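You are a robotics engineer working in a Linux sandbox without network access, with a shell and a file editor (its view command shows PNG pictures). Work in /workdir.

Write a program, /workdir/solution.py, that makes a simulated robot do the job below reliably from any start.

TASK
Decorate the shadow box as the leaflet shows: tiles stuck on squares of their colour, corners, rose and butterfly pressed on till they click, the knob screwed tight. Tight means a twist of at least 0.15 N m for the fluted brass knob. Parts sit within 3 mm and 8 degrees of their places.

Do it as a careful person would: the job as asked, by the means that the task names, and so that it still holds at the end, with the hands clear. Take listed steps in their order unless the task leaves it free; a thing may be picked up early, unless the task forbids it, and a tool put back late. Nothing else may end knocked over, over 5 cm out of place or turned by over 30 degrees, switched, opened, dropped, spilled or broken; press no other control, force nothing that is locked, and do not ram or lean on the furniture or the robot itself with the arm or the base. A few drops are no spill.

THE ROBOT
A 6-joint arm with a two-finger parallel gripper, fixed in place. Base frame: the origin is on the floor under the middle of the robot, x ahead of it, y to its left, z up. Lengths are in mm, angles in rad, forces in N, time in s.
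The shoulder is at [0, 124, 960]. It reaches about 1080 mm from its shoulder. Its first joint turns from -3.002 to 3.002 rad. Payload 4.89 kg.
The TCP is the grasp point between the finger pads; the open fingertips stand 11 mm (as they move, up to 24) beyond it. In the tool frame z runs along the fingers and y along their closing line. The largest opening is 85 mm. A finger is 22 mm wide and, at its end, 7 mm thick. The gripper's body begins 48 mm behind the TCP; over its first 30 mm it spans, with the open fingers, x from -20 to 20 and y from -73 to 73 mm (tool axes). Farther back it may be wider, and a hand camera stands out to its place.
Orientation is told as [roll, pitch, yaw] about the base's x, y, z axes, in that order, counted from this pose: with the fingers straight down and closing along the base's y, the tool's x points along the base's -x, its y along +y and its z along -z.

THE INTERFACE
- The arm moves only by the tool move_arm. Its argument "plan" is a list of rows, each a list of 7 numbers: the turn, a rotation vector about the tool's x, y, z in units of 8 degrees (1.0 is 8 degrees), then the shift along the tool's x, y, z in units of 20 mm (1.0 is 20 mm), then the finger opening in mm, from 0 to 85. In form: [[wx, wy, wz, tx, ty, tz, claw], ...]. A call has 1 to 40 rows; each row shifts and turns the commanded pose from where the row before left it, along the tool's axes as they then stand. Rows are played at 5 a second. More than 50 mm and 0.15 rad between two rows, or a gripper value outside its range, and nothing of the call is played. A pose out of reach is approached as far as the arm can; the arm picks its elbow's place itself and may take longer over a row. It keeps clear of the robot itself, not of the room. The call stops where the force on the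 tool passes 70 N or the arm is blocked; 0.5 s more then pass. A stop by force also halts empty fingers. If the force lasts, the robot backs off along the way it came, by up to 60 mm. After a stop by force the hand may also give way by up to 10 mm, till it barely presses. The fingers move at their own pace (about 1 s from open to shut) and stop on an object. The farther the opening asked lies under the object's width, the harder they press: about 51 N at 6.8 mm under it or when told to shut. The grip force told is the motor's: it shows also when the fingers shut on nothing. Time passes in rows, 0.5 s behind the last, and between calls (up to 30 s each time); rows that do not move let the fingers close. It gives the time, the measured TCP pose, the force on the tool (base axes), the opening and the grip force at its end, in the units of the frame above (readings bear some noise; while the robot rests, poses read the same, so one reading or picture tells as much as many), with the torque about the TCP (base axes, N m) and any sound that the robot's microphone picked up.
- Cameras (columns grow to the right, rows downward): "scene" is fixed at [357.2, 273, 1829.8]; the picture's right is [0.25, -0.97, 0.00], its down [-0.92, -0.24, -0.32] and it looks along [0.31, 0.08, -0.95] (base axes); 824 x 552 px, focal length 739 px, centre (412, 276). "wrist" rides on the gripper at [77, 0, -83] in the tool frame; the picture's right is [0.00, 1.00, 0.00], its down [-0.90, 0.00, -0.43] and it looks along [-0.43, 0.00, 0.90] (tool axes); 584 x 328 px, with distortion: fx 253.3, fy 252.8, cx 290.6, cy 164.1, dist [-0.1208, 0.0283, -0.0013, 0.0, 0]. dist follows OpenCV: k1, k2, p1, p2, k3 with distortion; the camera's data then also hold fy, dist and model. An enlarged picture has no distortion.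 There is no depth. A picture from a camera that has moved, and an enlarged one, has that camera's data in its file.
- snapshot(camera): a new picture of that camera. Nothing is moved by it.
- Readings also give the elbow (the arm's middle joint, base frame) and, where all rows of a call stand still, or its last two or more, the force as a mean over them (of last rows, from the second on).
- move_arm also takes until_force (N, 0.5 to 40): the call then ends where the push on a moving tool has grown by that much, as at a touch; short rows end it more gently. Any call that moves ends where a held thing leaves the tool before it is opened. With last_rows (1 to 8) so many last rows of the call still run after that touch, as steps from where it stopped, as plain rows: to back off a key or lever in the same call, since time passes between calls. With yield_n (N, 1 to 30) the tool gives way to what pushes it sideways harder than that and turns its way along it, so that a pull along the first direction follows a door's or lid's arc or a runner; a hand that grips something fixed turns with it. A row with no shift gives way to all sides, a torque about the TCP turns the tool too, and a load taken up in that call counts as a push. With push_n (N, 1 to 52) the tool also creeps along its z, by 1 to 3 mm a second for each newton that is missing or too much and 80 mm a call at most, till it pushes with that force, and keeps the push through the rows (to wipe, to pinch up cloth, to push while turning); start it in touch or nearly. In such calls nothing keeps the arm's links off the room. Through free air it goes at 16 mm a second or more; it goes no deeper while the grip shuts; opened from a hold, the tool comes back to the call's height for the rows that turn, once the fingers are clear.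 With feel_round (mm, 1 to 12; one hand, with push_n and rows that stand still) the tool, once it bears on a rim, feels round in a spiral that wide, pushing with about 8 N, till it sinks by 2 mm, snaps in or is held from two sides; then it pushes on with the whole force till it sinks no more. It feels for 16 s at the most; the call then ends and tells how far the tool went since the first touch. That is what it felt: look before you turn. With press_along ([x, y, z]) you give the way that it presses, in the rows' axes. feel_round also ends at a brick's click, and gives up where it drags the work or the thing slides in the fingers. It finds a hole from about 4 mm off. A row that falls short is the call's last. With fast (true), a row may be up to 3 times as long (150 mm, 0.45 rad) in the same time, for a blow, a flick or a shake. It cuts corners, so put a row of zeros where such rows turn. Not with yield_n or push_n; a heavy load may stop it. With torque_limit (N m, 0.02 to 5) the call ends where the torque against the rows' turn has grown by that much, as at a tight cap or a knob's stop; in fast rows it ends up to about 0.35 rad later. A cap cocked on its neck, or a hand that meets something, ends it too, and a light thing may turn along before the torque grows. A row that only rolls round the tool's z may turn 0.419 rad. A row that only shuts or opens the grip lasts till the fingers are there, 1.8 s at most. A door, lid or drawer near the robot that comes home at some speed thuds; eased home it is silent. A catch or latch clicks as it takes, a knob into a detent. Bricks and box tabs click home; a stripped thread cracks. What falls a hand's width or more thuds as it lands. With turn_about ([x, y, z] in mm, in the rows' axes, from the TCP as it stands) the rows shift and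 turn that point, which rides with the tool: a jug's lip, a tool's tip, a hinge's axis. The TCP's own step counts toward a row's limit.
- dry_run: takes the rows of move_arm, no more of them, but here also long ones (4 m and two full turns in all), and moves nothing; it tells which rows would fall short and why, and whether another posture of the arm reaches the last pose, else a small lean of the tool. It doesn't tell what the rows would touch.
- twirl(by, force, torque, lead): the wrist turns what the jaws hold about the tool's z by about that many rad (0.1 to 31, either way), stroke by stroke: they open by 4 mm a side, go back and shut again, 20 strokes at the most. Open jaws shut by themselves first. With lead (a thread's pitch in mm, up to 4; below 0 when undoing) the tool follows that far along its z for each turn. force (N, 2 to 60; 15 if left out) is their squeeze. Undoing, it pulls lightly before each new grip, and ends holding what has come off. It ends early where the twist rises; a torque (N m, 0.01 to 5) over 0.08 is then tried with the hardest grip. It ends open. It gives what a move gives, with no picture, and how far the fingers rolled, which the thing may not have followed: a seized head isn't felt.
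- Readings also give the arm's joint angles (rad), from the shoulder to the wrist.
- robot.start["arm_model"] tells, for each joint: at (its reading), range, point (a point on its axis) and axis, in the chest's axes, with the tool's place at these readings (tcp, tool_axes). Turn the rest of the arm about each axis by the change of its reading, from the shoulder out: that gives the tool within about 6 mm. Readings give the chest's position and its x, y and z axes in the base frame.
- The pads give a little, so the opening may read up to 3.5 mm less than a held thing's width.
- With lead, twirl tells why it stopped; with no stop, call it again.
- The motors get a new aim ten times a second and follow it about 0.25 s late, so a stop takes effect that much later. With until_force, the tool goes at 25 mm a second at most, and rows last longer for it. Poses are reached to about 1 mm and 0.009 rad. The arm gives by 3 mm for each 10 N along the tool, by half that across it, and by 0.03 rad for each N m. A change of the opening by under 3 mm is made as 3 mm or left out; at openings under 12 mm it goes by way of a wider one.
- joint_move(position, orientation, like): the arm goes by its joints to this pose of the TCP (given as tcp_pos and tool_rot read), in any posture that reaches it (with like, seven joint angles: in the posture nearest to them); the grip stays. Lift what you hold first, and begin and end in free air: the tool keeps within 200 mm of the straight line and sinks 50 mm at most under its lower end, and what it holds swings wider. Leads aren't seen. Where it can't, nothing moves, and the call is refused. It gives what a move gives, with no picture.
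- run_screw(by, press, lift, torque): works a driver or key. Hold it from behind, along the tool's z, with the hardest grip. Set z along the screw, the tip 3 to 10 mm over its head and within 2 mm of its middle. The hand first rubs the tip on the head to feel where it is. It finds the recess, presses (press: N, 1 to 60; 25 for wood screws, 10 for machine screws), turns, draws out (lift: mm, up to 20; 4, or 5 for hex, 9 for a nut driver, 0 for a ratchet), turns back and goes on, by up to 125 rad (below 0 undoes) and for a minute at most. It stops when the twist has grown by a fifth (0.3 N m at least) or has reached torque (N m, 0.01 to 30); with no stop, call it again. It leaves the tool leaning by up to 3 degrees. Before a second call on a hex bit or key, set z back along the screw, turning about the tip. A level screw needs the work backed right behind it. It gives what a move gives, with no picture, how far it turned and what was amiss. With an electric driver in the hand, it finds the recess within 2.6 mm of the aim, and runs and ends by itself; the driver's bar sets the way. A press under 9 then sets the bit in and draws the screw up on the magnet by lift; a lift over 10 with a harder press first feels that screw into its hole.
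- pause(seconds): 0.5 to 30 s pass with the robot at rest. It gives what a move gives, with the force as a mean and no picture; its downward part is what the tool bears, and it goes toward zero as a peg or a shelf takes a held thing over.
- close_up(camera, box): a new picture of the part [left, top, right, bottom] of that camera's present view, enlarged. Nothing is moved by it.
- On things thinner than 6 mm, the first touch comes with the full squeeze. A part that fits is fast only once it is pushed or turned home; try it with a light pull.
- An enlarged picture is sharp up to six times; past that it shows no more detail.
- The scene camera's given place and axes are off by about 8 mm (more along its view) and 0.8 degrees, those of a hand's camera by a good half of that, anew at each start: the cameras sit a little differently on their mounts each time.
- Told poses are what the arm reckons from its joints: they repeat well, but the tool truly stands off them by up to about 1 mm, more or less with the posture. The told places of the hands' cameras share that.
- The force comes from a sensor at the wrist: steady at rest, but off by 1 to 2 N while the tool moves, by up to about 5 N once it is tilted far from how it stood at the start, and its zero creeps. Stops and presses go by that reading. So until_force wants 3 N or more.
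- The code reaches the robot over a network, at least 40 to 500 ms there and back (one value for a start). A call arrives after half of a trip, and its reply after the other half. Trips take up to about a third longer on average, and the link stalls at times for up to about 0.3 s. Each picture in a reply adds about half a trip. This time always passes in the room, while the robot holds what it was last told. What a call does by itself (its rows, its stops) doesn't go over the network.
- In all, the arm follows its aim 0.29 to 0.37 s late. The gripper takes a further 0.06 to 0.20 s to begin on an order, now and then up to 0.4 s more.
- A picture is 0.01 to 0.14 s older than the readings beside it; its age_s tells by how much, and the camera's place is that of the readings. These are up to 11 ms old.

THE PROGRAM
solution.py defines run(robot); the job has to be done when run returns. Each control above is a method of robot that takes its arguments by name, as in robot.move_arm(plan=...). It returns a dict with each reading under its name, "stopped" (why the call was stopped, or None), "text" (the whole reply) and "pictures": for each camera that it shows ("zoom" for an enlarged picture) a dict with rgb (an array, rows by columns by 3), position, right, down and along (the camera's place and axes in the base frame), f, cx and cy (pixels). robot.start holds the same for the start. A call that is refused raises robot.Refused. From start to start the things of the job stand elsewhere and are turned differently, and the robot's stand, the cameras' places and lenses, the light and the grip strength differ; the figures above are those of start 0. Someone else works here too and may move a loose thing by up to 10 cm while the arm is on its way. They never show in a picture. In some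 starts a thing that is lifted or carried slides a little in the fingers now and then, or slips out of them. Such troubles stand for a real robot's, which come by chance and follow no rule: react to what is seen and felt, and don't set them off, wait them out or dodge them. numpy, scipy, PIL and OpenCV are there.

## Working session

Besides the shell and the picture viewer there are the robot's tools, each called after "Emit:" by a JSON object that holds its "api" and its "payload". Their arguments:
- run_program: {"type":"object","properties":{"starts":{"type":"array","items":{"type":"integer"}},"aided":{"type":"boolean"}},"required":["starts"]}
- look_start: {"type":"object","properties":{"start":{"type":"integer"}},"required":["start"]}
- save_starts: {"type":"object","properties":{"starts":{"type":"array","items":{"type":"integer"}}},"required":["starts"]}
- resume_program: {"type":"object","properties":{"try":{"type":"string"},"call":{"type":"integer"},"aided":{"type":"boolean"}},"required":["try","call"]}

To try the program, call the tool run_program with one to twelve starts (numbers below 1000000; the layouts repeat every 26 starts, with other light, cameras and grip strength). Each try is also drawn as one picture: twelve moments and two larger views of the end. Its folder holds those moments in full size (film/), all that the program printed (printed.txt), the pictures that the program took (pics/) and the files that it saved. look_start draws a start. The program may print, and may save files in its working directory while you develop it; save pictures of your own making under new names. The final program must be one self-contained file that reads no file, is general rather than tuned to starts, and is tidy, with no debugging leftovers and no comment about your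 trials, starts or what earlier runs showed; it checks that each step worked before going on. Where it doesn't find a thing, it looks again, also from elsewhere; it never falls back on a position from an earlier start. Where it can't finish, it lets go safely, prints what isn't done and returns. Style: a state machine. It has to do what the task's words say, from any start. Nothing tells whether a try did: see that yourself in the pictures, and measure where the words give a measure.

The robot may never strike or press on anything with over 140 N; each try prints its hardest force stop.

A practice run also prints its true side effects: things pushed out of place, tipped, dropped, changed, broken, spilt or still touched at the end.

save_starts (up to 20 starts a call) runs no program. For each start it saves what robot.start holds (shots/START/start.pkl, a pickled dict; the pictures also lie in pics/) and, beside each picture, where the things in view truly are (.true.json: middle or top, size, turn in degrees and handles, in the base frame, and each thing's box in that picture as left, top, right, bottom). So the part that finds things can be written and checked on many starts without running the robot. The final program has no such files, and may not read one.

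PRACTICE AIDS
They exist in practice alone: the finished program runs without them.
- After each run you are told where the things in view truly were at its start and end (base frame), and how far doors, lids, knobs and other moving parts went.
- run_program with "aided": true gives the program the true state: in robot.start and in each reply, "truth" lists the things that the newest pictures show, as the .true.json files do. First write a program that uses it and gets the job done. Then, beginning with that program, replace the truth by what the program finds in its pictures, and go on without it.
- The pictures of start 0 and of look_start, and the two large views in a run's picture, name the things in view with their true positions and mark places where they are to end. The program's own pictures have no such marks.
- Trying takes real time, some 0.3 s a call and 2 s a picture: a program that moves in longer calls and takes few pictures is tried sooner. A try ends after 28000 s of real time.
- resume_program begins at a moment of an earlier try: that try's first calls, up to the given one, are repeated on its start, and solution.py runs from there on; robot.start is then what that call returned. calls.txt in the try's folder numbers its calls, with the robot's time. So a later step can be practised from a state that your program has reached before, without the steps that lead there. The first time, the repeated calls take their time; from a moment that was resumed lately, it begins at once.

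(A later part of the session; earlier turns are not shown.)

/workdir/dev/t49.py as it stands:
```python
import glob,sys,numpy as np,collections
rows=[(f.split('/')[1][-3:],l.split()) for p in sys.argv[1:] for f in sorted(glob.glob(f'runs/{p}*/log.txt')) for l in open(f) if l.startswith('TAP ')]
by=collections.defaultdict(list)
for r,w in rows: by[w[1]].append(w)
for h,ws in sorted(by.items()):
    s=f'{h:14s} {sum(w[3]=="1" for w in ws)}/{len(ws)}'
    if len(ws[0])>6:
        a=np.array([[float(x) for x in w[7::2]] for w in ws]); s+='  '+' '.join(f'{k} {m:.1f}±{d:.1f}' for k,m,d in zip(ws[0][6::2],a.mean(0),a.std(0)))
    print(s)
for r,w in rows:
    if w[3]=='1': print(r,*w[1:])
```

Emit:
{"api": "run_program", "payload": {"starts": [324,325,328,329,330,331,332,333,334,338], "aided": true}}

```text
start 324: the program ran to its end; ended at 1775 s after 1039 calls; force stops 0; side effects: sb tile5 on the floor; sb tile0 broken; picture: runs/062_start324/film.png
truly, at the start (base frame, mm): gessoed shadow box middle [570.0, 409.0, 758.0], turned -7.0 degrees; teal pearl tile middle [611.0, 230.0, 739.0], turned -140.0 degrees; pink pearl tile middle [698.0, 232.0, 739.0], turned 12.0 degrees; teal pearl tile middle [653.0, 23.0, 743.0], turned 14.0 degrees; pink pearl tile middle [728.0, 64.0, 743.0], turned -18.0 degrees; teal pearl tile middle [611.0, 51.0, 743.0], turned 94.0 degrees; pink pearl tile middle [604.0, 118.0, 743.0], turned -117.0 degrees; teal pearl tile middle [464.0, 178.0, 743.0], turned -119.0 degrees; pink pearl tile middle [678.0, 162.0, 743.0], turned -69.0 degrees; teal pearl tile middle [705.0, 13.0, 740.0], turned -103.0 degrees; pink pearl tile middle [495.0, 34.0, 743.0], turned 162.0 degrees; filigree corner middle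 [617.0, 840.0, 736.0], turned -3.0 degrees; filigree corner middle [467.0, 725.0, 744.0], turned 170.0 degrees; filigree corner middle [454.0, 636.0, 746.0], turned -50.0 degrees; filigree corner middle [543.0, 663.0, 744.0], turned 180.0 degrees; brass keyhole trim middle [782.0, 743.0, 734.0], turned 141.0 degrees
truly, at the end (base frame, mm): gessoed shadow box middle [568.0, 411.0, 758.0], turned -7.0 degrees; teal pearl tile middle [-8802.0, -107.0, -59999.0], turned 163.0 degrees; pink pearl tile middle [462.0, 395.0, 770.0], turned -97.0 degrees; teal pearl tile middle [465.0, 425.0, 770.0], turned 83.0 degrees; pink pearl tile middle [470.0, 455.0, 770.0], turned 82.0 degrees; teal pearl tile middle [525.0, 314.0, 771.0], turned 83.0 degrees; teal pearl tile middle [586.0, 306.0, 770.0], turned -97.0 degrees; pink pearl tile middle [615.0, 302.0, 770.0], turned -97.0 degrees; teal pearl tile middle [458.0, 365.0, 771.0], turned 83.0 degrees; pink pearl tile middle [555.0, 310.0, 771.0], turned 172.0 degrees; filigree corner middle [617.0, 840.0, 736.0], turned -3.0 degrees; filigree corner middle [467.0, 725.0, 744.0], turned 170.0 degrees; filigree corner middle [454.0, 636.0, 746.0], turned -50.0 degrees; filigree corner middle [543.0, 663.0, 744.0], turned 180.0 degrees; brass keyhole trim middle [782.0, 743.0, 734.0], turned 141.0 degrees; fluted brass knob middle [537.0, 831.0, 746.0], turned 146.0 degrees
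The box is decorated.

start 325: the program ran to its end; ended at 8700 s after 6079 calls; force stops 0; side effects: none; picture: runs/062_start325/film.png
truly, at the start (base frame, mm): gessoed shadow box middle [657.0, -82.0, 758.0], turned -2.0 degrees; teal pearl tile middle [720.0, -288.0, 743.0], turned -116.0 degrees; pink pearl tile middle [661.0, -323.0, 743.0], turned 152.0 degrees; teal pearl tile middle [822.0, -485.0, 740.0], turned -61.0 degrees; pink pearl tile middle [599.0, -444.0, 743.0], turned 5.0 degrees; teal pearl tile middle [808.0, -397.0, 743.0], turned 59.0 degrees; pink pearl tile middle [836.0, -353.0, 740.0], turned -71.0 degrees; teal pearl tile middle [792.0, -312.0, 743.0], turned -154.0 degrees; pink pearl tile middle [538.0, -413.0, 738.0], turned 170.0 degrees; teal pearl tile middle [716.0, -403.0, 743.0], turned 53.0 degrees; pink pearl tile middle [604.0, -383.0, 743.0], turned -30.0 degrees; filigree corner middle [552.0, 271.0, 746.0], turned -2.0 degrees; filigree corner middle [728.0, 324.0, 736.0], turned 96.0 degrees; filigree corner middle [627.0, 245.0, 744.0], turned 161.0 degrees; filigree corner middle [542.0, 146.0, 742.0], turned 26.0 degrees; brass keyhole trim middle [758.0, 130.0, 742.0], turned 40.0 degrees
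truly, at the end (base frame, mm): gessoed shadow box middle [638.0, -76.0, 758.0], turned -4.0 degrees; teal pearl tile middle [661.0, -180.0, 771.0], turned -94.0 degrees; pink pearl tile middle [538.0, -38.0, 770.0], turned 176.0 degrees; teal pearl tile middle [540.0, -9.0, 771.0], turned -94.0 degrees; pink pearl tile middle [690.0, -183.0, 770.0], turned 86.0 degrees; teal pearl tile middle [535.0, -68.0, 770.0], turned -4.0 degrees; pink pearl tile middle [534.0, -99.0, 770.0], turned -94.0 degrees; teal pearl tile middle [531.0, -127.0, 770.0], turned 86.0 degrees; pink pearl tile middle [631.0, -178.0, 770.0], turned 176.0 degrees; teal pearl tile middle [602.0, -176.0, 770.0], turned 86.0 degrees; pink pearl tile middle [571.0, -174.0, 771.0], turned -4.0 degrees; filigree corner middle [552.0, 271.0, 746.0], turned -2.0 degrees; filigree corner middle [728.0, 324.0, 736.0], turned 96.0 degrees; filigree corner middle [627.0, 245.0, 744.0], turned 161.0 degrees; filigree corner middle [542.0, 146.0, 742.0], turned 26.0 degrees; brass keyhole trim middle [758.0, 130.0, 742.0], turned 40.0 degrees
The box is decorated.

start 328: the program ran to its end; ended at 8803 s after 6284 calls; force stops 0; side effects: none; picture: runs/062_start328/film.png
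truly, at the start (base frame, mm): gessoed shadow box middle [562.0, 362.0, 758.0], turned -86.0 degrees; teal pearl tile middle [507.0, 173.0, 742.0], turned 57.0 degrees; pink pearl tile middle [624.0, 185.0, 734.0], turned 102.0 degrees; teal pearl tile middle [684.0, 74.0, 743.0], turned -40.0 degrees; pink pearl tile middle [706.0, -25.0, 743.0], turned 87.0 degrees; teal pearl tile middle [737.0, 26.0, 740.0], turned 100.0 degrees; pink pearl tile middle [490.0, 54.0, 743.0], turned -95.0 degrees; teal pearl tile middle [443.0, 56.0, 740.0], turned -152.0 degrees; pink pearl tile middle [441.0, 139.0, 739.0], turned 54.0 degrees; teal pearl tile middle [637.0, -39.0, 739.0], turned 150.0 degrees; pink pearl tile middle [564.0, -46.0, 734.0], turned 61.0 degrees; filigree corner middle [428.0, 739.0, 737.0], turned 87.0 degrees; filigree corner middle [469.0, 664.0, 744.0], turned -141.0 degrees; filigree corner middle [623.0, 782.0, 736.0], turned 59.0 degrees; filigree corner middle [643.0, 557.0, 744.0], turned -97.0 degrees; brass keyhole trim middle [799.0, 672.0, 734.0], turned 43.0 degrees
truly, at the end (base frame, mm): gessoed shadow box middle [555.0, 377.0, 758.0], turned -84.0 degrees; teal pearl tile middle [483.0, 475.0, 770.0], turned 6.0 degrees; pink pearl tile middle [458.0, 308.0, 770.0], turned -174.0 degrees; teal pearl tile middle [603.0, 487.0, 770.0], turned 6.0 degrees; pink pearl tile middle [452.0, 368.0, 770.0], turned 96.0 degrees; teal pearl tile middle [448.0, 396.0, 770.0], turned -174.0 degrees; pink pearl tile middle [574.0, 484.0, 770.0], turned -84.0 degrees; teal pearl tile middle [455.0, 335.0, 771.0], turned -83.0 degrees; pink pearl tile middle [514.0, 478.0, 770.0], turned 97.0 degrees; teal pearl tile middle [543.0, 480.0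, 770.0], turned -174.0 degrees; pink pearl tile middle [445.0, 426.0, 770.0], turned 96.0 degrees; filigree corner middle [428.0, 739.0, 737.0], turned 87.0 degrees; filigree corner middle [469.0, 664.0, 744.0], turned -141.0 degrees; filigree corner middle [623.0, 782.0, 736.0], turned 59.0 degrees; filigree corner middle [643.0, 557.0, 744.0], turned -97.0 degrees; brass keyhole trim middle [799.0, 672.0, 734.0], turned 43.0 degrees
PICK: the fingers met something on the way to the pink tile
The box is decorated.

start 329: the program ran to its end; ended at 8303 s after 5793 calls; force stops 0; side effects: none; picture: runs/062_start329/film.png
truly, at the start (base frame, mm): gessoed shadow box middle [545.0, -325.0, 758.0], turned -136.0 degrees; teal pearl tile middle [480.0, -502.0, 734.0], turned -54.0 degrees; pink pearl tile middle [262.0, -440.0, 741.0], turned -76.0 degrees; teal pearl tile middle [425.0, -620.0, 743.0], turned 151.0 degrees; pink pearl tile middle [335.0, -604.0, 743.0], turned 148.0 degrees; teal pearl tile middle [275.0, -566.0, 743.0], turned 139.0 degrees; pink pearl tile middle [287.0, -482.0, 743.0], turned 171.0 degrees; teal pearl tile middle [409.0, -480.0, 743.0], turned -112.0 degrees; pink pearl tile middle [362.0, -450.0, 743.0], turned 152.0 degrees; teal pearl tile middle [223.0, -503.0, 743.0], turned 180.0 degrees; pink pearl tile middle [419.0, -675.0, 743.0], turned 14.0 degrees; filigree corner middle [696.0, -22.0, 744.0], turned 122.0 degrees; filigree corner middle [807.0, 2.0, 736.0], turned -155.0 degrees; filigree corner middle [889.0, -76.0, 736.0], turned 139.0 degrees; filigree corner middle [749.0, -90.0, 744.0], turned -14.0 degrees; brass keyhole trim middle [855.0, -258.0, 741.0], turned 144.0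 degrees
truly, at the end (base frame, mm): gessoed shadow box middle [551.0, -313.0, 758.0], turned -134.0 degrees; teal pearl tile middle [666.0, -281.0, 770.0], turned 46.0 degrees; pink pearl tile middle [434.0, -285.0, 770.0], turned -134.0 degrees; teal pearl tile middle [579.0, -198.0, 771.0], turned 136.0 degrees; pink pearl tile middle [643.0, -260.0, 770.0], turned 137.0 degrees; teal pearl tile middle [623.0, -240.0, 770.0], turned 136.0 degrees; pink pearl tile middle [477.0, -242.0, 771.0], turned 137.0 degrees; teal pearl tile middle [503.0, -215.0, 770.0], turned -134.0 degrees; pink pearl tile middle [518.0, -198.0, 771.0], turned -134.0 degrees; teal pearl tile middle [456.0, -264.0, 771.0], turned -134.0 degrees; pink pearl tile middle [601.0, -219.0, 770.0], turned 46.0 degrees; filigree corner middle [696.0, -22.0, 744.0], turned 122.0 degrees; filigree corner middle [807.0, 2.0, 736.0], turned -155.0 degrees; filigree corner middle [889.0, -76.0, 736.0], turned 139.0 degrees; filigree corner middle [749.0, -90.0, 744.0], turned -14.0 degrees; brass keyhole trim middle [855.0, -258.0, 741.0], turned 144.0 degrees
The box is decorated.

start 330: the program ran to its end; ended at 8381 s after 6092 calls; force stops 0; side effects: none; picture: runs/062_start330/film.png
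truly, at the start (base frame, mm): gessoed shadow box middle [564.0, 405.0, 758.0], turned -89.0 degrees; teal pearl tile middle [437.0, 90.0, 738.0], turned -173.0 degrees; pink pearl tile middle [438.0, 206.0, 739.0], turned 30.0 degrees; teal pearl tile middle [653.0, 73.0, 743.0], turned -140.0 degrees; pink pearl tile middle [717.0, 104.0, 743.0], turned -65.0 degrees; teal pearl tile middle [627.0, 14.0, 740.0], turned -55.0 degrees; pink pearl tile middle [668.0, 141.0, 743.0], turned -50.0 degrees; teal pearl tile middle [614.0, 224.0, 741.0], turned 169.0 degrees; pink pearl tile middle [577.0, 164.0, 743.0], turned 55.0 degrees; teal pearl tile middle [490.0, 82.0, 743.0], turned 173.0 degrees; pink pearl tile middle [532.0, 124.0, 743.0], turned -81.0 degrees; filigree corner middle [444.0, 662.0, 744.0], turned 88.0 degrees; filigree corner middle [631.0, 648.0, 744.0], turned 129.0 degrees; filigree corner middle [488.0, 816.0, 736.0], turned -156.0 degrees; filigree corner middle [574.0, 766.0, 744.0], turned -98.0 degrees; brass keyhole trim middle [745.0, 682.0, 740.0], turned -5.0 degrees
truly, at the end (base frame, mm): gessoed shadow box middle [561.0, 415.0, 758.0], turned -88.0 degrees; teal pearl tile middle [499.0, 516.0, 770.0], turned -178.0 degrees; pink pearl tile middle [458.0, 411.0, 770.0], turned 91.0 degrees; teal pearl tile middle [618.0, 520.0, 770.0], turned -89.0 degrees; pink pearl tile middle [460.0, 352.0, 771.0], turned 3.0 degrees; teal pearl tile middle [559.0, 518.0, 770.0], turned 2.0 degrees; pink pearl tile middle [456.0, 472.0, 770.0], turned 1.0 degrees; teal pearl tile middle [457.0, 442.0, 770.0], turned 92.0 degrees; pink pearl tile middle [588.0, 519.0, 770.0], turned 92.0 degrees; teal pearl tile middle [460.0, 382.0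, 770.0], turned -179.0 degrees; pink pearl tile middle [529.0, 517.0, 770.0], turned -88.0 degrees; filigree corner middle [444.0, 662.0, 744.0], turned 88.0 degrees; filigree corner middle [631.0, 648.0, 744.0], turned 129.0 degrees; filigree corner middle [488.0, 816.0, 736.0], turned -156.0 degrees; filigree corner middle [574.0, 766.0, 744.0], turned -98.0 degrees; brass keyhole trim middle [745.0, 682.0, 740.0], turned -5.0 degrees
The box is decorated.

start 331: the program ran to its end; ended at 8300 s after 5546 calls; force stops 0; side effects: none; picture: runs/062_start331/film.png
truly, at the start (base frame, mm): gessoed shadow box middle [515.0, 382.0, 758.0], turned -9.0 degrees; teal pearl tile middle [641.0, 195.0, 743.0], turned -86.0 degrees; pink pearl tile middle [384.0, 158.0, 734.0], turned 178.0 degrees; teal pearl tile middle [665.0, 58.0, 743.0], turned -101.0 degrees; pink pearl tile middle [424.0, 105.0, 743.0], turned 142.0 degrees; teal pearl tile middle [700.0, 140.0, 734.0], turned 124.0 degrees; pink pearl tile middle [538.0, 137.0, 743.0], turned -168.0 degrees; teal pearl tile middle [549.0, 200.0, 743.0], turned -60.0 degrees; pink pearl tile middle [467.0, 208.0, 743.0], turned 9.0 degrees; teal pearl tile middle [647.0, 127.0, 743.0], turned -27.0 degrees; pink pearl tile middle [548.0, 37.0, 743.0], turned 101.0 degrees; filigree corner middle [419.0, 718.0, 744.0], turned 60.0 degrees; filigree corner middle [395.0, 615.0, 744.0], turned 169.0 degrees; filigree corner middle [572.0, 738.0, 744.0], turned -40.0 degrees; filigree corner middle [487.0, 834.0, 736.0], turned 50.0 degrees; brass keyhole trim middle [645.0, 680.0, 742.0], turned -90.0 degrees
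truly, at the end (base frame, mm): gessoed shadow box middle [495.0, 380.0, 758.0], turned -6.0 degrees; teal pearl tile middle [455.0, 281.0, 771.0], turned -96.0 degrees; pink pearl tile middle [396.0, 420.0, 770.0], turned -96.0 degrees; teal pearl tile middle [393.0, 390.0, 770.0], turned -6.0 degrees; pink pearl tile middle [544.0, 271.0, 770.0], turned 174.0 degrees; teal pearl tile middle [399.0, 450.0, 771.0], turned 174.0 degrees; pink pearl tile middle [484.0, 278.0, 770.0], turned 174.0 degrees; teal pearl tile middle [515.0, 275.0, 770.0], turned -96.0 degrees; pink pearl tile middle [389.0, 361.0, 770.0], turned 84.0 degrees; teal pearl tile middle [387.0, 331.0, 770.0], turned -6.0 degrees; pink pearl tile middle [425.0, 284.0, 771.0], turned 84.0 degrees; filigree corner middle [419.0, 718.0, 744.0], turned 60.0 degrees; filigree corner middle [395.0, 615.0, 744.0], turned 169.0 degrees; filigree corner middle [572.0, 738.0, 744.0], turned -40.0 degrees; filigree corner middle [487.0, 834.0, 736.0], turned 50.0 degrees; brass keyhole trim middle [645.0, 680.0, 742.0], turned -90.0 degrees
The box is decorated.

start 332: the program ran to its end; ended at 8589 s after 5436 calls; force stops 0; side effects: none; picture: runs/062_start332/film.png
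truly, at the start (base frame, mm): gessoed shadow box middle [558.0, 392.0, 758.0], turned -91.0 degrees; teal pearl tile middle [506.0, 215.0, 743.0], turned -175.0 degrees; pink pearl tile middle [573.0, 215.0, 743.0], turned 64.0 degrees; teal pearl tile middle [641.0, 114.0, 743.0], turned 156.0 degrees; pink pearl tile middle [710.0, 135.0, 743.0], turned -37.0 degrees; teal pearl tile middle [467.0, 67.0, 743.0], turned -95.0 degrees; pink pearl tile middle [594.0, 40.0, 743.0], turned -161.0 degrees; teal pearl tile middle [482.0, 173.0, 743.0], turned -1.0 degrees; pink pearl tile middle [618.0, 219.0, 743.0], turned -62.0 degrees; teal pearl tile middle [590.0, 87.0, 743.0], turned -90.0 degrees; pink pearl tile middle [514.0, 3.0, 734.0], turned 170.0 degrees; filigree corner middle [461.0, 671.0, 744.0], turned -38.0 degrees; filigree corner middle [463.0, 830.0, 736.0], turned 66.0 degrees; filigree corner middle [545.0, 835.0, 736.0], turned 75.0 degrees; filigree corner middle [543.0, 663.0, 744.0], turned 180.0 degrees; brass keyhole trim middle [740.0, 726.0, 740.0], turned 117.0 degrees
truly, at the end (base frame, mm): gessoed shadow box middle [556.0, 408.0, 758.0], turned -90.0 degrees; teal pearl tile middle [615.0, 511.0, 770.0], turned -180.0 degrees; pink pearl tile middle [453.0, 408.0, 771.0], turned 90.0 degrees; teal pearl tile middle [495.0, 511.0, 770.0], turned -180.0 degrees; pink pearl tile middle [585.0, 512.0, 771.0], turned 1.0 degrees; teal pearl tile middle [453.0, 438.0, 771.0], turned 1.0 degrees; pink pearl tile middle [526.0, 511.0, 770.0], turned -180.0 degrees; teal pearl tile middle [453.0, 378.0, 770.0], turned 90.0 degrees; pink pearl tile middle [454.0, 348.0, 770.0], turned -89.0 degrees; teal pearl tile middle [556.0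, 511.0, 771.0], turned -90.0 degrees; pink pearl tile middle [462.0, 587.0, 742.0], turned 33.0 degrees; filigree corner middle [461.0, 671.0, 744.0], turned -38.0 degrees; filigree corner middle [463.0, 830.0, 736.0], turned 66.0 degrees; filigree corner middle [545.0, 835.0, 736.0], turned 75.0 degrees; filigree corner middle [543.0, 663.0, 744.0], turned 180.0 degrees; brass keyhole trim middle [740.0, 726.0, 740.0], turned 117.0 degrees
The box is decorated.

start 333: the program ran to its end; ended at 8460 s after 5737 calls; force stops 0; side effects: none; picture: runs/062_start333/film.png
truly, at the start (base frame, mm): gessoed shadow box middle [619.0, 154.0, 758.0], turned -85.0 degrees; teal pearl tile middle [491.0, -198.0, 739.0], turned 170.0 degrees; pink pearl tile middle [611.0, -50.0, 743.0], turned -80.0 degrees; teal pearl tile middle [556.0, -199.0, 743.0], turned -68.0 degrees; pink pearl tile middle [735.0, -108.0, 743.0], turned -98.0 degrees; teal pearl tile middle [788.0, -167.0, 740.0], turned -59.0 degrees; pink pearl tile middle [746.0, -228.0, 743.0], turned 39.0 degrees; teal pearl tile middle [492.0, -85.0, 740.0], turned -56.0 degrees; pink pearl tile middle [680.0, -22.0, 739.0], turned -92.0 degrees; teal pearl tile middle [625.0, -238.0, 740.0], turned 139.0 degrees; pink pearl tile middle [549.0, -249.0, 734.0], turned -16.0 degrees; filigree corner middle [480.0, 447.0, 740.0], turned 106.0 degrees; filigree corner middle [582.0, 578.0, 736.0], turned 145.0 degrees; filigree corner middle [675.0, 528.0, 745.0], turned -138.0 degrees; filigree corner middle [589.0, 416.0, 744.0], turned -57.0 degrees; brass keyhole trim middle [847.0, 479.0, 734.0], turned 14.0 degrees
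truly, at the end (base frame, mm): gessoed shadow box middle [617.0, 166.0, 758.0], turned -84.0 degrees; teal pearl tile middle [518.0, 126.0, 770.0], turned 96.0 degrees; pink pearl tile middle [637.0, 273.0, 770.0], turned -85.0 degrees; teal pearl tile middle [512.0, 186.0, 770.0], turned 6.0 degrees; pink pearl tile middle [577.0, 265.0, 770.0], turned -84.0 degrees; teal pearl tile middle [607.0, 269.0, 770.0], turned -85.0 degrees; pink pearl tile middle [508.0, 216.0, 770.0], turned -174.0 degrees; teal pearl tile middle [666.0, 275.0, 770.0], turned -84.0 degrees; pink pearl tile middle [515.0, 156.0, 770.0], turned -84.0 degrees; teal pearl tile middle [546.0, 264.0, 770.0], turned -174.0 degrees; pink pearl tile middle [519.0, 104.0, 771.0], turned 96.0 degrees; filigree corner middle [480.0, 447.0, 740.0], turned 106.0 degrees; filigree corner middle [582.0, 578.0, 736.0], turned 145.0 degrees; filigree corner middle [675.0, 528.0, 745.0], turned -138.0 degrees; filigree corner middle [589.0, 416.0, 744.0], turned -57.0 degrees; brass keyhole trim middle [847.0, 479.0, 734.0], turned 14.0 degrees
PICK: the teal tile is not where it was
PICK: the fingers did not get the pink tile
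The box is decorated.

start 334: the program ran to its end; ended at 8847 s after 5894 calls; force stops 0; side effects: none; picture: runs/062_start334/film.png
truly, at the start (base frame, mm): gessoed shadow box middle [513.0, 438.0, 758.0], turned -88.0 degrees; teal pearl tile middle [472.0, 262.0, 743.0], turned -27.0 degrees; pink pearl tile middle [407.0, 233.0, 743.0], turned -2.0 degrees; teal pearl tile middle [642.0, 142.0, 743.0], turned 3.0 degrees; pink pearl tile middle [510.0, 79.0, 743.0], turned 162.0 degrees; teal pearl tile middle [672.0, 192.0, 743.0], turned 91.0 degrees; pink pearl tile middle [642.0, 83.0, 743.0], turned 86.0 degrees; teal pearl tile middle [447.0, 220.0, 743.0], turned 26.0 degrees; pink pearl tile middle [389.0, 168.0, 734.0], turned -90.0 degrees; teal pearl tile middle [627.0, 186.0, 743.0], turned -20.0 degrees; pink pearl tile middle [593.0, 59.0, 739.0], turned 14.0 degrees; filigree corner middle [435.0, 785.0, 744.0], turned -90.0 degrees; filigree corner middle [498.0, 667.0, 744.0], turned 48.0 degrees; filigree corner middle [440.0, 878.0, 736.0], turned -77.0 degrees; filigree corner middle [530.0, 764.0, 744.0], turned 119.0 degrees; brass keyhole trim middle [672.0, 779.0, 742.0], turned 104.0 degrees
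truly, at the end (base frame, mm): gessoed shadow box middle [509.0, 445.0, 758.0], turned -86.0 degrees; teal pearl tile middle [563.0, 552.0, 770.0], turned -86.0 degrees; pink pearl tile middle [411.0, 378.0, 770.0], turned 4.0 degrees; teal pearl tile middle [442.0, 544.0, 770.0], turned 4.0 degrees; pink pearl tile middle [406.0, 438.0, 770.0], turned -176.0 degrees; teal pearl tile middle [502.0, 548.0, 770.0], turned 94.0 degrees; pink pearl tile middle [532.0, 550.0, 771.0], turned 94.0 degrees; teal pearl tile middle [408.0, 408.0, 770.0], turned 94.0 degrees; pink pearl tile middle [472.0, 546.0, 770.0], turned -86.0 degrees; teal pearl tile middle [403.0, 468.0, 770.0], turned 94.0 degrees; pink pearl tile middle [403.0, 498.0, 771.0], turned 94.0 degrees; filigree corner middle [435.0, 785.0, 744.0], turned -90.0 degrees; filigree corner middle [498.0, 667.0, 744.0], turned 48.0 degrees; filigree corner middle [440.0, 878.0, 736.0], turned -77.0 degrees; filigree corner middle [530.0, 764.0, 744.0], turned 119.0 degrees; brass keyhole trim middle [672.0, 779.0, 742.0], turned 104.0 degrees
The box is decorated.

start 338: the program ran to its end; ended at 8232 s after 5649 calls; force stops 0; side effects: none; picture: runs/062_start338/film.png
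truly, at the start (base frame, mm): gessoed shadow box middle [673.0, 339.0, 758.0], turned -92.0 degrees; teal pearl tile middle [536.0, 57.0, 734.0], turned -75.0 degrees; pink pearl tile middle [779.0, 154.0, 743.0], turned 111.0 degrees; teal pearl tile middle [611.0, 66.0, 743.0], turned 127.0 degrees; pink pearl tile middle [810.0, -17.0, 743.0], turned -69.0 degrees; teal pearl tile middle [790.0, 66.0, 743.0], turned -69.0 degrees; pink pearl tile middle [614.0, 10.0, 743.0], turned 95.0 degrees; teal pearl tile middle [679.0, 167.0, 743.0], turned 75.0 degrees; pink pearl tile middle [788.0, 110.0, 743.0], turned 36.0 degrees; teal pearl tile middle [674.0, 81.0, 743.0], turned 56.0 degrees; pink pearl tile middle [768.0, -45.0, 738.0], turned 151.0 degrees; filigree corner middle [615.0, 559.0, 744.0], turned -60.0 degrees; filigree corner middle [606.0, 664.0, 744.0], turned 151.0 degrees; filigree corner middle [741.0, 772.0, 736.0], turned -137.0 degrees; filigree corner middle [559.0, 753.0, 737.0], turned 26.0 degrees; brass keyhole trim middle [795.0, 630.0, 742.0], turned -90.0 degrees
truly, at the end (base frame, mm): gessoed shadow box middle [668.0, 362.0, 758.0], turned -90.0 degrees; teal pearl tile middle [565.0, 333.0, 770.0], turned 0.0 degrees; pink pearl tile middle [698.0, 465.0, 770.0], turned 90.0 degrees; teal pearl tile middle [737.0, 519.0, 739.0], turned -76.0 degrees; pink pearl tile middle [565.0, 423.0, 771.0], turned 0.0 degrees; teal pearl tile middle [670.0, 466.0, 770.0], turned -91.0 degrees; pink pearl tile middle [565.0, 363.0, 771.0], turned 90.0 degrees; teal pearl tile middle [565.0, 401.0, 770.0], turned 180.0 degrees; pink pearl tile middle [564.0, 303.0, 770.0], turned 0.0 degrees; teal pearl tile middle [609.0, 466.0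, 770.0], turned 89.0 degrees; pink pearl tile middle [661.0, 520.0, 739.0], turned -86.0 degrees; filigree corner middle [615.0, 559.0, 744.0], turned -60.0 degrees; filigree corner middle [606.0, 664.0, 744.0], turned 151.0 degrees; filigree corner middle [741.0, 772.0, 736.0], turned -137.0 degrees; filigree corner middle [559.0, 753.0, 737.0], turned 27.0 degrees; brass keyhole trim middle [795.0, 630.0, 742.0], turned -90.0 degrees
The box is decorated.
```

```bash
cd /workdir && python dev/t49.py 062; grep -v '^TAP\|fit\[\|locate\[' runs/062_start324/log.txt | tail -40 | cut -c1-220
```

```text
flat           1/330  top 0.1±0.4 F 1.7±0.6 lat 0.4±0.3 n 2.9±1.6 k 16.9±3.8 zero -0.3±0.4
lean           0/384  top 0.1±0.3 F 1.6±0.6 lat 0.5±0.4 n 3.0±1.6 k 16.6±4.0 zero -0.3±0.4
none           0/187
placed         5/100
329 placed 6 1 d 8
332 placed 5 1 d 30
333 placed 9 1 d 8
338 placed 1 1 d 30
338 placed 6 1 d 8
338 flat 4 1 d 31 top -0.3 F 2.9 lat 0.1 n 5 k 20 zero -0.4
  PRESS #397 
   bear 12.0 [-1.96 -1.31 10.43] z 798.1
   bear 4.0 [-0.54 -0.26  3.14] z 798.1
   press_on 1.03
LOCATE #417 pink tile
   grasp open 31.0 lean 0 tooltilt 0 roll 0.2 slack 256
   took w 22.1 [-0.16  0.   26.06]
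  AIM #429 
  FASTEN #433 
   put_on [0.42 0.39 0.6 ] F [-0.27  0.01  4.57]
  PRESS #443 
   bear 12.0 [-2.36 -1.74 10.41] z 798.2
   bear 4.0 [-0.38 -0.12  3.37] z 798.3
   press_on 1.16
LOCATE #464 teal tile
   grasp open 31.0 lean 0 tooltilt 23 roll 1.4 slack 275
   took w 22.1 [ 0.21  0.   25.39]
  AIM #477 
  FASTEN #481 
   put_on [0.31 0.09 0.71] F [-0.75 -0.9   4.85]
  PRESS #492 
   bear 12.0 [-2.51 -1.65 10.86] z 798.2
   bear 4.0 [-0.25 -0.07  3.04] z 798.6
   press_on 1.50
  LEAVE #512 
real 933.2961711883545 {'snapshot': 0.7084119319915771, 'move_arm': 799.0094430446625, 'close_up': 54.78284692764282} cpu 35.991852707
   #1020 move_arm {} z879.1 F [1.6, -1.4, -0.3] M [0.21, 0.19, 0.09] w 30.8 stopped in row 18: the held thing left the tool; the commanded pose is now the measured one
SLIPPED
   #1031 move_arm {} z943.8 F [5.27, 0.15, -1.78] M [0.21, -0.03, 0.07] w 47.9 heard: crash, thud
Traceback (most recent call last):
  File "solution.py", line 2064, in run
    try: _score(job)
         ~~~~~~^^^^^
  File "solution.py", line 2173, in _score
    d=_read(job)
  File "solution.py", line 2148, in _read
    ts=[t for t in SPY.truth if 'centre' in t]+_truths(job,b.box,[(-103,0),(0,-103)]); tb=[t for t in ts if 'gessoed' in t['name']][0]; box=frame((*tb['centre'][:2],tb['foot_top_z'][0]+36),yaw=np.radians(tb['yaw']))
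                                                                                          ~~~~~~~~~~~~~~~~~~~~~~~~~~~~~~~~~~~~~~~~~^^^
IndexError: list index out of range
```

```bash
cd /workdir && for s in 329 332 333 338; do echo == $s; grep -n '^TAP placed' runs/062_start$s/log.txt | awk '{printf "%s:%s ",$3,$6}'; echo; grep  'LOCATE\|put_on\|bear\|press_on\|!!\|SLIPPED' runs/062_start$s/log.txt | head -70 | cut -c1-110 | awk '/LOCATE/{printf "\n"} {gsub(/ +/," "); printf "%s |",$0}'; echo; done
```

```text
== 329
0:1 1:1 2:1 3:1 4:1 5:1 6:8 7:1 8:1 9:1 

LOCATE #27 teal tile | put_on [0.19 0.34 0.97] F [-0.57 0.72 5.93] | bear 12.0 [-1.51 -0.66 10.46] z 798.1 | bear 4.0 [0.34 0.34 2.71] z 798.5 | press_on 0.15 |
LOCATE #76 pink tile | put_on [-0.24 -0.35 0.38] F [-1.09 0.79 4.71] | bear 12.0 [ 0.35 2.14 11.3 ] z 798.7 | bear 4.0 [-0.2 0.2 3.22] z 798.5 | press_on 0.10 |
LOCATE #127 teal tile | put_on [ 0.18 -0.18 0.47] F [-0.86 0.79 5.09] | bear 12.0 [-1.52 1.74 11.21] z 798.6 | bear 4.0 [-0.25 0.13 3.17] z 798.6 | press_on 0.24 |
LOCATE #172 teal tile | put_on [ 0.61 -0.75 0.1 ] F [-1.43 1.2 6.75] | bear 12.0 [-2.43 2.18 11.65] z 798.3 | bear 4.0 [-0.02 0.36 5.25] z 798.4 | bear 4.0 [-0.43 0.37 3.16] z 798.4 | press_on 0.01 |
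LOCATE #233 teal tile | put_on [ 0.12 -0.74 0.57] F [-0.87 0.45 5.04] | bear 12.0 [-1.97 1.37 10.22] z 798.3 | bear 4.0 [ 0.2 -0.11 2.98] z 798.4 | press_on 0.00 |
LOCATE #283 pink tile | put_on [ 0.34 -0.51 0.47] F [-2.23 1.89 7.11] | bear 12.0 [-2.15 1.95 10.08] z 798.2 | bear 4.0 [-0.24 0.5 2.77] z 798.4 | press_on 0.02 |
LOCATE #334 pink tile | put_on [-0.35 0.55 -0.4 ] F [-0.36 0.94 5.48] | bear 12.0 [-1.54 2.27 11.3 ] z 798.3 | bear 4.0 [0.08 0.4 3.36] z 798.4 | press_on 0.05 |
LOCATE #390 teal tile | put_on [ 0.15 -0.28 0.52] F [-0.83 0.43 4.65] | bear 12.0 [-2.38 1.2 10.58] z 798.4 | bear 4.0 [-0.66 0.5 4.81] z 798.5 | bear 4.0 [-0.2 0.19 3.3 ] z 798.6 | press_on 0.29 |
LOCATE #446 pink tile | put_on [0.01 0.03 0.9 ] F [-0.86 1.2 4.7 ] | bear 12.0 [-1.94 1.84 10.87] z 798.6 | bear 4.0 [0.02 0.35 3.43] z 798.6 | press_on 0.21 |
LOCATE #510 pink tile | put_on [ 0.34 -0.16 0.12] F [-0.63 0.48 4.9 ] | bear 12.0 [-1.31 1.45 10.84] z 798.4 | bear 4.0 [-0.2 0.23 3.54] z 798.4 | press_on 0.02 |
== 332
0:1 1:1 2:1 3:1 4:1 5:30 6:1 7:2 8:1 9:2 

LOCATE #27 pink tile | put_on [0.16 0.28 0.83] F [-1.77 -1.24 4.82] | bear 12.0 [-2.64 -1.13 11.52] z 798.4 | bear 4.0 [-0.57 0.32 3.15] z 798.6 | press_on 0.34 |
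LOCATE #72 pink tile | put_on [0.18 0.23 0.76] F [-1.51 -1.21 7.45] | bear 12.0 [-1.8 -0.92 11.07] z 798.4 | bear 4.0 [-0.01 -0.03 2.89] z 798.5 | press_on 0.25 |
LOCATE #121 pink tile | put_on [-0.01 0.6 0.28] F [-1.29 -1.12 6.21] | bear 12.0 [-2.29 -2. 11.42] z 798.3 | bear 4.0 [-0.16 0.37 3.86] z 798.4 | bear 4.0 [-0.58 -0.13 3.17] z 798.5 | press_on 0.30 |
LOCATE #185 pink tile | put_on [ 0.38 -0.23 1.03] F [-1.42 -0.43 4.53] | bear 12.0 [-1.66 -1.54 10.08] z 798.4 | bear 4.0 [-0.1 -0.63 2.98] z 798.3 | press_on 0.11 |
LOCATE #233 pink tile | put_on [-0.41 0.14 0.55] F [-0.82 -0.53 5.42] | bear 12.0 [-2.03 -1.3 10.18] z 798.5 | bear 4.0 [-0.73 -0.39 4.75] z 798.4 | bear 4.0 [-0.36 -0.17 3.65] z 798.5 | press_on 0.25 |
LOCATE #291 teal tile | put_on [-0.15 -0.02 -0.14] F [-0.59 -0.16 5.32] | bear 12.0 [-1.12 0.84 10.66] z 798.5 | bear 4.0 [-0.09 -0.13 3.81] z 798.4 | press_on 0.20 |
LOCATE #341 teal tile | put_on [0.34 0.09 0.55] F [-0.14 1.18 5.95] | bear 12.0 [-0.36 -2.37 11.08] z 798.1 | bear 4.0 [ 0.11 -0.33 3.51] z 798.4 | press_on 0.18 |
LOCATE #391 teal tile | put_on [0.03 0.38 0.41] F [-0.89 -0.31 4.73] | bear 12.0 [-0.49 -0.01 10.85] z 798.4 | bear 4.0 [-0.83 -0.96 3.03] z 798.6 | press_on 0.42 |
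LOCATE #441 teal tile | put_on [ 0.4 -0.15 0.48] F [-0.43 1.48 6.71] | bear 12.0 [-1.94 -1.64 10.42] z 798.2 | bear 4.0 [-0.61 -0.34 3.42] z 798.5 | press_on 0.30 |
LOCATE #488 teal tile | put_on [-0.23 0.73 0.31] F [-1.05 -0.34 5.06] | bear 12.0 [-2.62 -1.89 10.55] z 798.5 | bear 4.0 [-0.19 -0.62 3.53] z 798.4 | press_on 0.15 |
== 333
0:1 1:1 2:1 3:1 4:1 5:1 6:1 7:1 8:1 9:8 

LOCATE #27 teal tile | put_on [ 0.15 -0.21 0.25] F [-0.88 -0.28 4.73] | bear 12.0 [-2.98 -0.43 11.7 ] z 798.3 | bear 4.0 [ 0.56 -0.17 3.06] z 798.4 | press_on 0.45 |
LOCATE #72 pink tile | put_on [0.45 0.52 0.3 ] F [-0.97 0.38 4.69] | bear 12.0 [-0.49 0.96 12.09] z 798.4 | bear 4.0 [0.45 0.25 3.19] z 798.5 | press_on 0.48 |
LOCATE #122 pink tile | put_on [-0.13 -0.46 0.69] F [-1.24 -1.38 5.89] | bear 12.0 [-1.59 -1.08 10.55] z 798.2 | bear 4.0 [-0.69 -0.18 3.48] z 798.4 | press_on 0.44 |
LOCATE #171 pink tile | put_on [-0.2 0.25 0.4 ] F [-1.53 0.42 4.6 ] | bear 12.0 [-1.66 -0.02 11.4 ] z 798.3 | bear 4.0 [-0.02 1.07 2.7 ] z 798.5 | press_on 0.50 |
LOCATE #221 teal tile | !! pick Setback('the teal tile is not where it was') w 31.2 |
LOCATE #232 teal tile | put_on [ 0.01 -0.68 0.38] F [-1.66 0.11 4.55] | bear 12.0 [-1.89 -0.11 10.25] z 798.5 | bear 4.0 [-0.44 -0.75 3.91] z 798.4 | bear 4.0 [-0.32 -0.19 2.82] z 798.4 | press_on 0.37 |
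LOCATE #291 teal tile | put_on [0.21 0.18 0.26] F [ 1.26 -0.92 6.37] | bear 12.0 [-2.55 -0.79 11.08] z 798.2 | bear 4.0 [0.58 0.83 3.32] z 798.2 | press_on 0.24 |
LOCATE #344 teal tile | put_on [-1. 0.78 0.18] F [-1.41 -0.43 6.22] | bear 12.0 [-1.98 -0.41 10.27] z 798.3 | bear 4.0 [-0.13 0.41 3.57] z 798.4 | press_on 0.37 |
LOCATE #391 pink tile | put_on [0.28 0.19 0.63] F [-1.49 -0.39 4.81] | bear 12.0 [-2.75 0.35 10.94] z 798.2 | bear 4.0 [-0.33 -0.34 3.28] z 798.3 | press_on 0.35 |
LOCATE #443 pink tile | !! pick Setback('the fingers did not get the pink tile') w 16.0 |
LOCATE #462 pink tile | put_on [-0.29 0.02 0.36] F [-0.73 0.18 4.9 ] | bear 12.0 [-2.12 0.19 10.5 ] z 798.1 | bear 4.0 [-0.27 0.3 3. ] z 798.4 | press_on 0.47 |
LOCATE #509 teal tile | put_on [0.33 0.09 0.08] F [-1.31 -0.67 4.92] | bear 12.0 [-1.81 0.39 10.62] z 798.3 | bear 4.0 [-0.5 0.22 3.83] z 798.3 | press_on 0.33 |
== 338
0:1 1:30 2:1 3:2 4:1 5:1 6:8 7:1 8:1 9:1 

LOCATE #27 pink tile | put_on [-0.34 -0.14 0.29] F [-1.25 -0.82 5.14] | bear 12.0 [-2.06 -0.95 10.13] z 798.3 | bear 4.0 [-0.15 0.15 3.2 ] z 798.2 | press_on -0.49 |
LOCATE #76 pink tile | put_on [-0.66 -0.27 0.56] F [-3.15 -0.25 5.25] | bear 12.0 [-3.13 -0.85 12.61] z 798.3 | bear 4.0 [ 0.11 -0.16 2.75] z 798.1 | press_on -0.54 |
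LOCATE #126 teal tile | put_on [-0.1 -0.25 0.43] F [-1.22 -1.19 5.85] | bear 12.0 [-2. -1.17 10.63] z 798.3 | bear 4.0 [0.05 0.2 2.97] z 798.1 | press_on -0.54 |
LOCATE #179 pink tile | put_on [ 0.42 -0.13 -1.21] F [-1.37 -0.91 5.91] | bear 12.0 [-0.11 -1.01 10.16] z 798.2 | bear 4.0 [0.37 0.33 2.94] z 798.4 | press_on -0.26 |
LOCATE #235 teal tile | put_on [0.76 0.02 0.89] F [-0.52 -0.27 4.62] | bear 12.0 [-2.38 -1.32 11.37] z 798.2 | bear 4.0 [-0.31 -0.23 2.76] z 798.1 | press_on -0.55 |
LOCATE #287 teal tile | put_on [-0.07 0.02 0.39] F [-1.63 -0.55 6.39] | bear 12.0 [-0.68 -1.59 10.82] z 798.3 | bear 4.0 [-0.22 -0.12 3.16] z 798.2 | press_on -0.49 |
LOCATE #342 teal tile | put_on [0.02 0.1 0.97] F [-0.69 -0.58 4.63] | bear 12.0 [-1.84 -1.27 10.19] z 798.2 | bear 4.0 [0.38 0.11 3.24] z 798.4 | press_on -0.27 |
LOCATE #394 pink tile |
LOCATE #411 pink tile | put_on [-0.64 -0.4 1.67] F [-1.31 -0.94 4.84] | bear 12.0 [-2.12 -0.94 11.5 ] z 798.2 | bear 4.0 [-0.24 0.11 3.57] z 798.5 | press_on -0.14 |
LOCATE #466 pink tile | put_on [-0.15 -0.54 0.51] F [-0.85 -0.49 4.53] | bear 12.0 [-1.84 -1.04 10.05] z 798.3 | bear 4.0 [-0.31 -0.03 3.12] z 798.3 | press_on -0.38 |
LOCATE #515 teal tile |
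LOCATE #532 teal tile | put_on [ 0.26 -0.4 0.63] F [-1.84 -0.55 6.94] | bear 12.0 [-1.96 -0.34 10.33] z 798.1 | bear 4.0 [0.38 0.18 3.07] z 798.3 | press_on -0.32 |SLIPPED |SLIPPED |
```

```bash
cd /workdir && cat src/30_arm.py
```

```text
# ---------------------------------------------------------------- the arm

TIP = 24.0
ROW_TURN = np.radians(8)
ROW_SHIFT = 20.0
MAX_ROWS = 40
GIVE = np.array([0.12, 0.12, 0.3])  # mm for each newton
MOUNT = frame((76.9, 0, -83), np.array([[0, -0.9028, -0.4301], [1, 0, 0], [0, -0.4301, 0.9028]]))


def tip_length(opening):
    """How far the fingertips stand beyond the TCP."""
    return float(np.interp(opening, [0, 13, 22, 28, 34, 45, 60, 85],
                           [23.8, 24.2, 24.1, 23.8, 23.3, 22.0, 19.1, 10.9]))


class Kinematics:
    """Closed-form posture of the arm, elbow up, from the robot's own arm model."""

    def __init__(self, start):
        model = start["arm_model"]
        points = np.array(model["point"]) + start["chest position"]
        tcp = np.array(model["tcp"]) + start["chest position"]
        side, link, along = (np.array(model["axis"][k]) for k in (1, 5, 6))
        self.base = points[0]
        self.offset = (points[5] - points[0]) @ side
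        self.wrist_width = (points[5] - points[4]) @ side
        self.upper, self.fore = (np.linalg.norm(np.cross(points[k + 1] - points[k], side))
                                 for k in (2, 3))
        self.wrist_link = abs((points[6] - points[5]) @ link)
        self.hand = (tcp - points[5]) @ along
        self.max_roll = model["range"][6][1] - 0.06

    def outward(self, point):
        return unit((np.asarray(point) - self.base) * [1, 1, 0])

    def _wrist(self, tcp, along):
        centre = tcp - self.hand * along
        x, y = centre[:2] - self.base[:2]
        swivel = np.arctan2(y, x) - np.arcsin(min(1.0, self.offset / np.hypot(x, y)))
        side = heading(swivel + np.pi / 2)
        return centre, side, unit(np.cross(along, side))

    def roll(self, pose):
        """The angle of the last joint: 0 with the camera on the robot's side."""
        link = self._wrist(pose[:3, 3], pose[:3, 2])[2]
        return float(np.arctan2(link @ pose[:3, 1], -link @ pose[:3, 0]))

    def pose(self, tcp, along, roll):
        x = rotation(along * roll) @ -self._wrist(tcp, along)[2]
        return frame(tcp, np.column_stack([x, np.cross(along, x), along]))

    def _forearm_end(self, pose):
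        centre, side, link = self._wrist(pose[:3, 3], pose[:3, 2])
        knee = centre - self.wrist_link * link
        return centre, knee, side, knee - self.offset * side - self.base

    def slack(self, pose):
        """How much farther the arm could stretch."""
        return self.upper + self.fore - np.linalg.norm(self._forearm_end(pose)[3])

    def reaches(self, pose, margin=4.0):
        _, _, side, span = self._forearm_end(pose)
        return (self.slack(pose) >= margin and span @ np.cross(side, UP) > 150
                and abs(side @ pose[:3, 2]) < 0.9 and abs(self.roll(pose)) <= self.max_roll)

    def links(self, pose):
        """Points along the wrist and the near half of the forearm."""
        centre, knee, side, span = self._forearm_end(pose)
        end = knee - self.wrist_width * side
        return np.array([centre + 70 * pose[:3, 2], centre, knee + 35 * unit(knee - centre), knee, (knee + end) / 2,
                         end, end - 35 * side, end - 100 * unit(span), end - 200 * unit(span)])

    def between(self, start, end, step, turn=0.14):
        """Poses that lead the fingertips straight from start to end within the joints' ranges."""
        tips = [apply(pose, (0, 0, TIP)) for pose in (start, end)]
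        rolls = [self.roll(start), self.roll(end)]

        def at(share):
            along = unit(start[:3, 2] * (1 - share) + end[:3, 2] * share)
            tip = tips[0] * (1 - share) + tips[1] * share
            return self.pose(tip - TIP * along, along, rolls[0] * (1 - share) + rolls[1] * share)

        count = 1
        while True:
            poses = [at(share) for share in np.linspace(0, 1, count + 1)]
            steps = np.reshape([difference(b, a) for a, b in zip(poses, poses[1:])], (-1, 2, 3))
            excess = (np.linalg.norm(steps, axis=2) / (step, turn)).max()
            if excess <= 1 or count > 200:
                return poses[1:]
            count = int(np.ceil(count * excess))


class Arm:
    """Moves the tool to poses in the base frame and keeps the latest readings."""

    def __init__(self, robot):
        self.robot = robot
        self.kinematics = Kinematics(robot.start)
        self.bias = np.zeros(3)
        self.bias_samples = 0
        self.zero = np.zeros(3)
        self.heard = ""
        self.read(robot.start)
        self.aim = self.pose
        self.claw = min(85.0, self.width)

    def read(self, reply):
        self.reply = reply
        self.width = reply["grip_width"]
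        self.force = np.array(reply.get("mean force", reply["ft_force"])) - self.zero
        self.heard += "".join(line for line in reply["text"].splitlines() if line.startswith("heard"))
        return reply

    @property
    def pose(self):
        axes = Rotation.from_euler("xyz", self.reply["tool_rot"]).as_matrix() @ np.diag([-1, 1, -1])
        return frame(self.bias + self.reply["tcp_pos"], axes)

    def agree_with(self, pose):
        """Brings the TCP readings into line with the pose that the hand camera's data give."""
        self.bias_samples = min(self.bias_samples + 1, 12)
        change = (pose[:3, 3] - self.pose[:3, 3]) / self.bias_samples
        self.bias = self.bias + change
        self.aim = shifted(self.aim, change)

    def play(self, poses, **options):
        """Plays one row for each pose; tells why the arm stopped early, if it did."""
        for first in range(0, len(poses), MAX_ROWS):
            chain = [self.aim] + poses[first:first + MAX_ROWS]
            steps = [inverse(a) @ b for a, b in zip(chain, chain[1:])]
            rows = [np.r_[rotation_vector(s[:3, :3]) / ROW_TURN, s[:3, 3] / ROW_SHIFT, self.claw]
                    for s in steps]
            stopped = self.read(self.robot.move_arm(plan=np.round(rows, 6).tolist(), **options))["stopped"]
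            self.aim = chain[-1]
            if stopped or "push_n" in options:
                self.aim = shifted(self.pose, -GIVE * self.force * ("push_n" in options))
                return stopped
        return None

    def move(self, *waypoints, step=42.0, **options):
        """Goes through free air and comes to rest at the last waypoint."""
        poses = []
        for start, end in zip((self.aim,) + waypoints, waypoints):
            poses += self.kinematics.between(start, end, step)
        stopped = self.play(poses + [poses[-1]] * 2, **options)
        error = difference(self.pose, self.aim)
        if stopped or np.linalg.norm(error[:3]) > 8 or np.linalg.norm(error[3:]) > 0.06:
            self.aim = self.pose
            raise Setback(f"the arm did not get there ({stopped or 'it fell short'})")
        self.aim = nudged(self.aim, error * 0.5)

    def approach(self, pose):
        """Goes slowly to a pose close to things, and stops if it meets one."""
        self.move(pose, step=5.0, until_force=12)

    def settle(self, pose, tolerance=0.25):
        """Goes to a pose nearby and trims away what the joints' friction leaves over."""
        for _ in range(5):
            self.approach(pose)
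            if np.linalg.norm((apply(self.pose, (0, 0, TIP)) - apply(pose, (0, 0, TIP)))[:2]) < tolerance:
                break

    def feel(self, offset, force, step=1.0):
        """Shifts the tool slowly till it meets this force; tells whether it did."""
        count = max(1, int(np.ceil(np.linalg.norm(offset) / step)))
        poses = [shifted(self.aim, offset * (k + 1) / count) for k in range(count)]
        return bool(self.play(poses, until_force=force))

    def tare(self):
        """Takes the force that is read now, in free air, for none."""
        self.zero = self.zero + self.force
        self.force = np.zeros(3)

    def bear(self, push):
        """Leans straight down on something fixed with this force, unless a sound comes first."""
        heard, lowest = self.heard, self.pose[2, 3] - 6.5
        for _ in range(9):
            excess = self.force - push * UP
            if self.pose[2, 3] < lowest - 4 * (self.heard != heard):
                raise Setback("nothing bears the hand")
            if abs(excess[2]) < 1 + 0.08 * push or self.heard != heard:
                break
            pose = shifted(self.aim, np.clip(GIVE * excess, (-1, -1, -5), (1, 1, 8)))
            self.play(self.kinematics.between(self.aim, pose, 2.0) + [pose] * 2)

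    def rub(self, point, step, push):
        """Leans down with this force, and takes a point that moves with the tool a step along."""
        self.bear(push)
        self.play([slid(self.aim, point, step * share) for share in np.linspace(0, 1, 24)],
                  push_n=push, press_along=(-self.aim[2, :3]).tolist())

    def ease_off(self):
        """Lifts off what the fingers press on, at first so slowly that they do not rub."""
        top = GIVE[2] * max(self.force[2], 0) + 12
        self.play([shifted(self.aim, rise * UP) for rise in np.r_[np.arange(0.25, 2, 0.25), np.linspace(2, top, 6)]])

    def rest(self, rows=2, **options):
        return self.play([self.aim] * rows, **options)

    def grip(self, opening):
        self.claw = float(np.clip(opening, 0, 85))
        self.rest()
```

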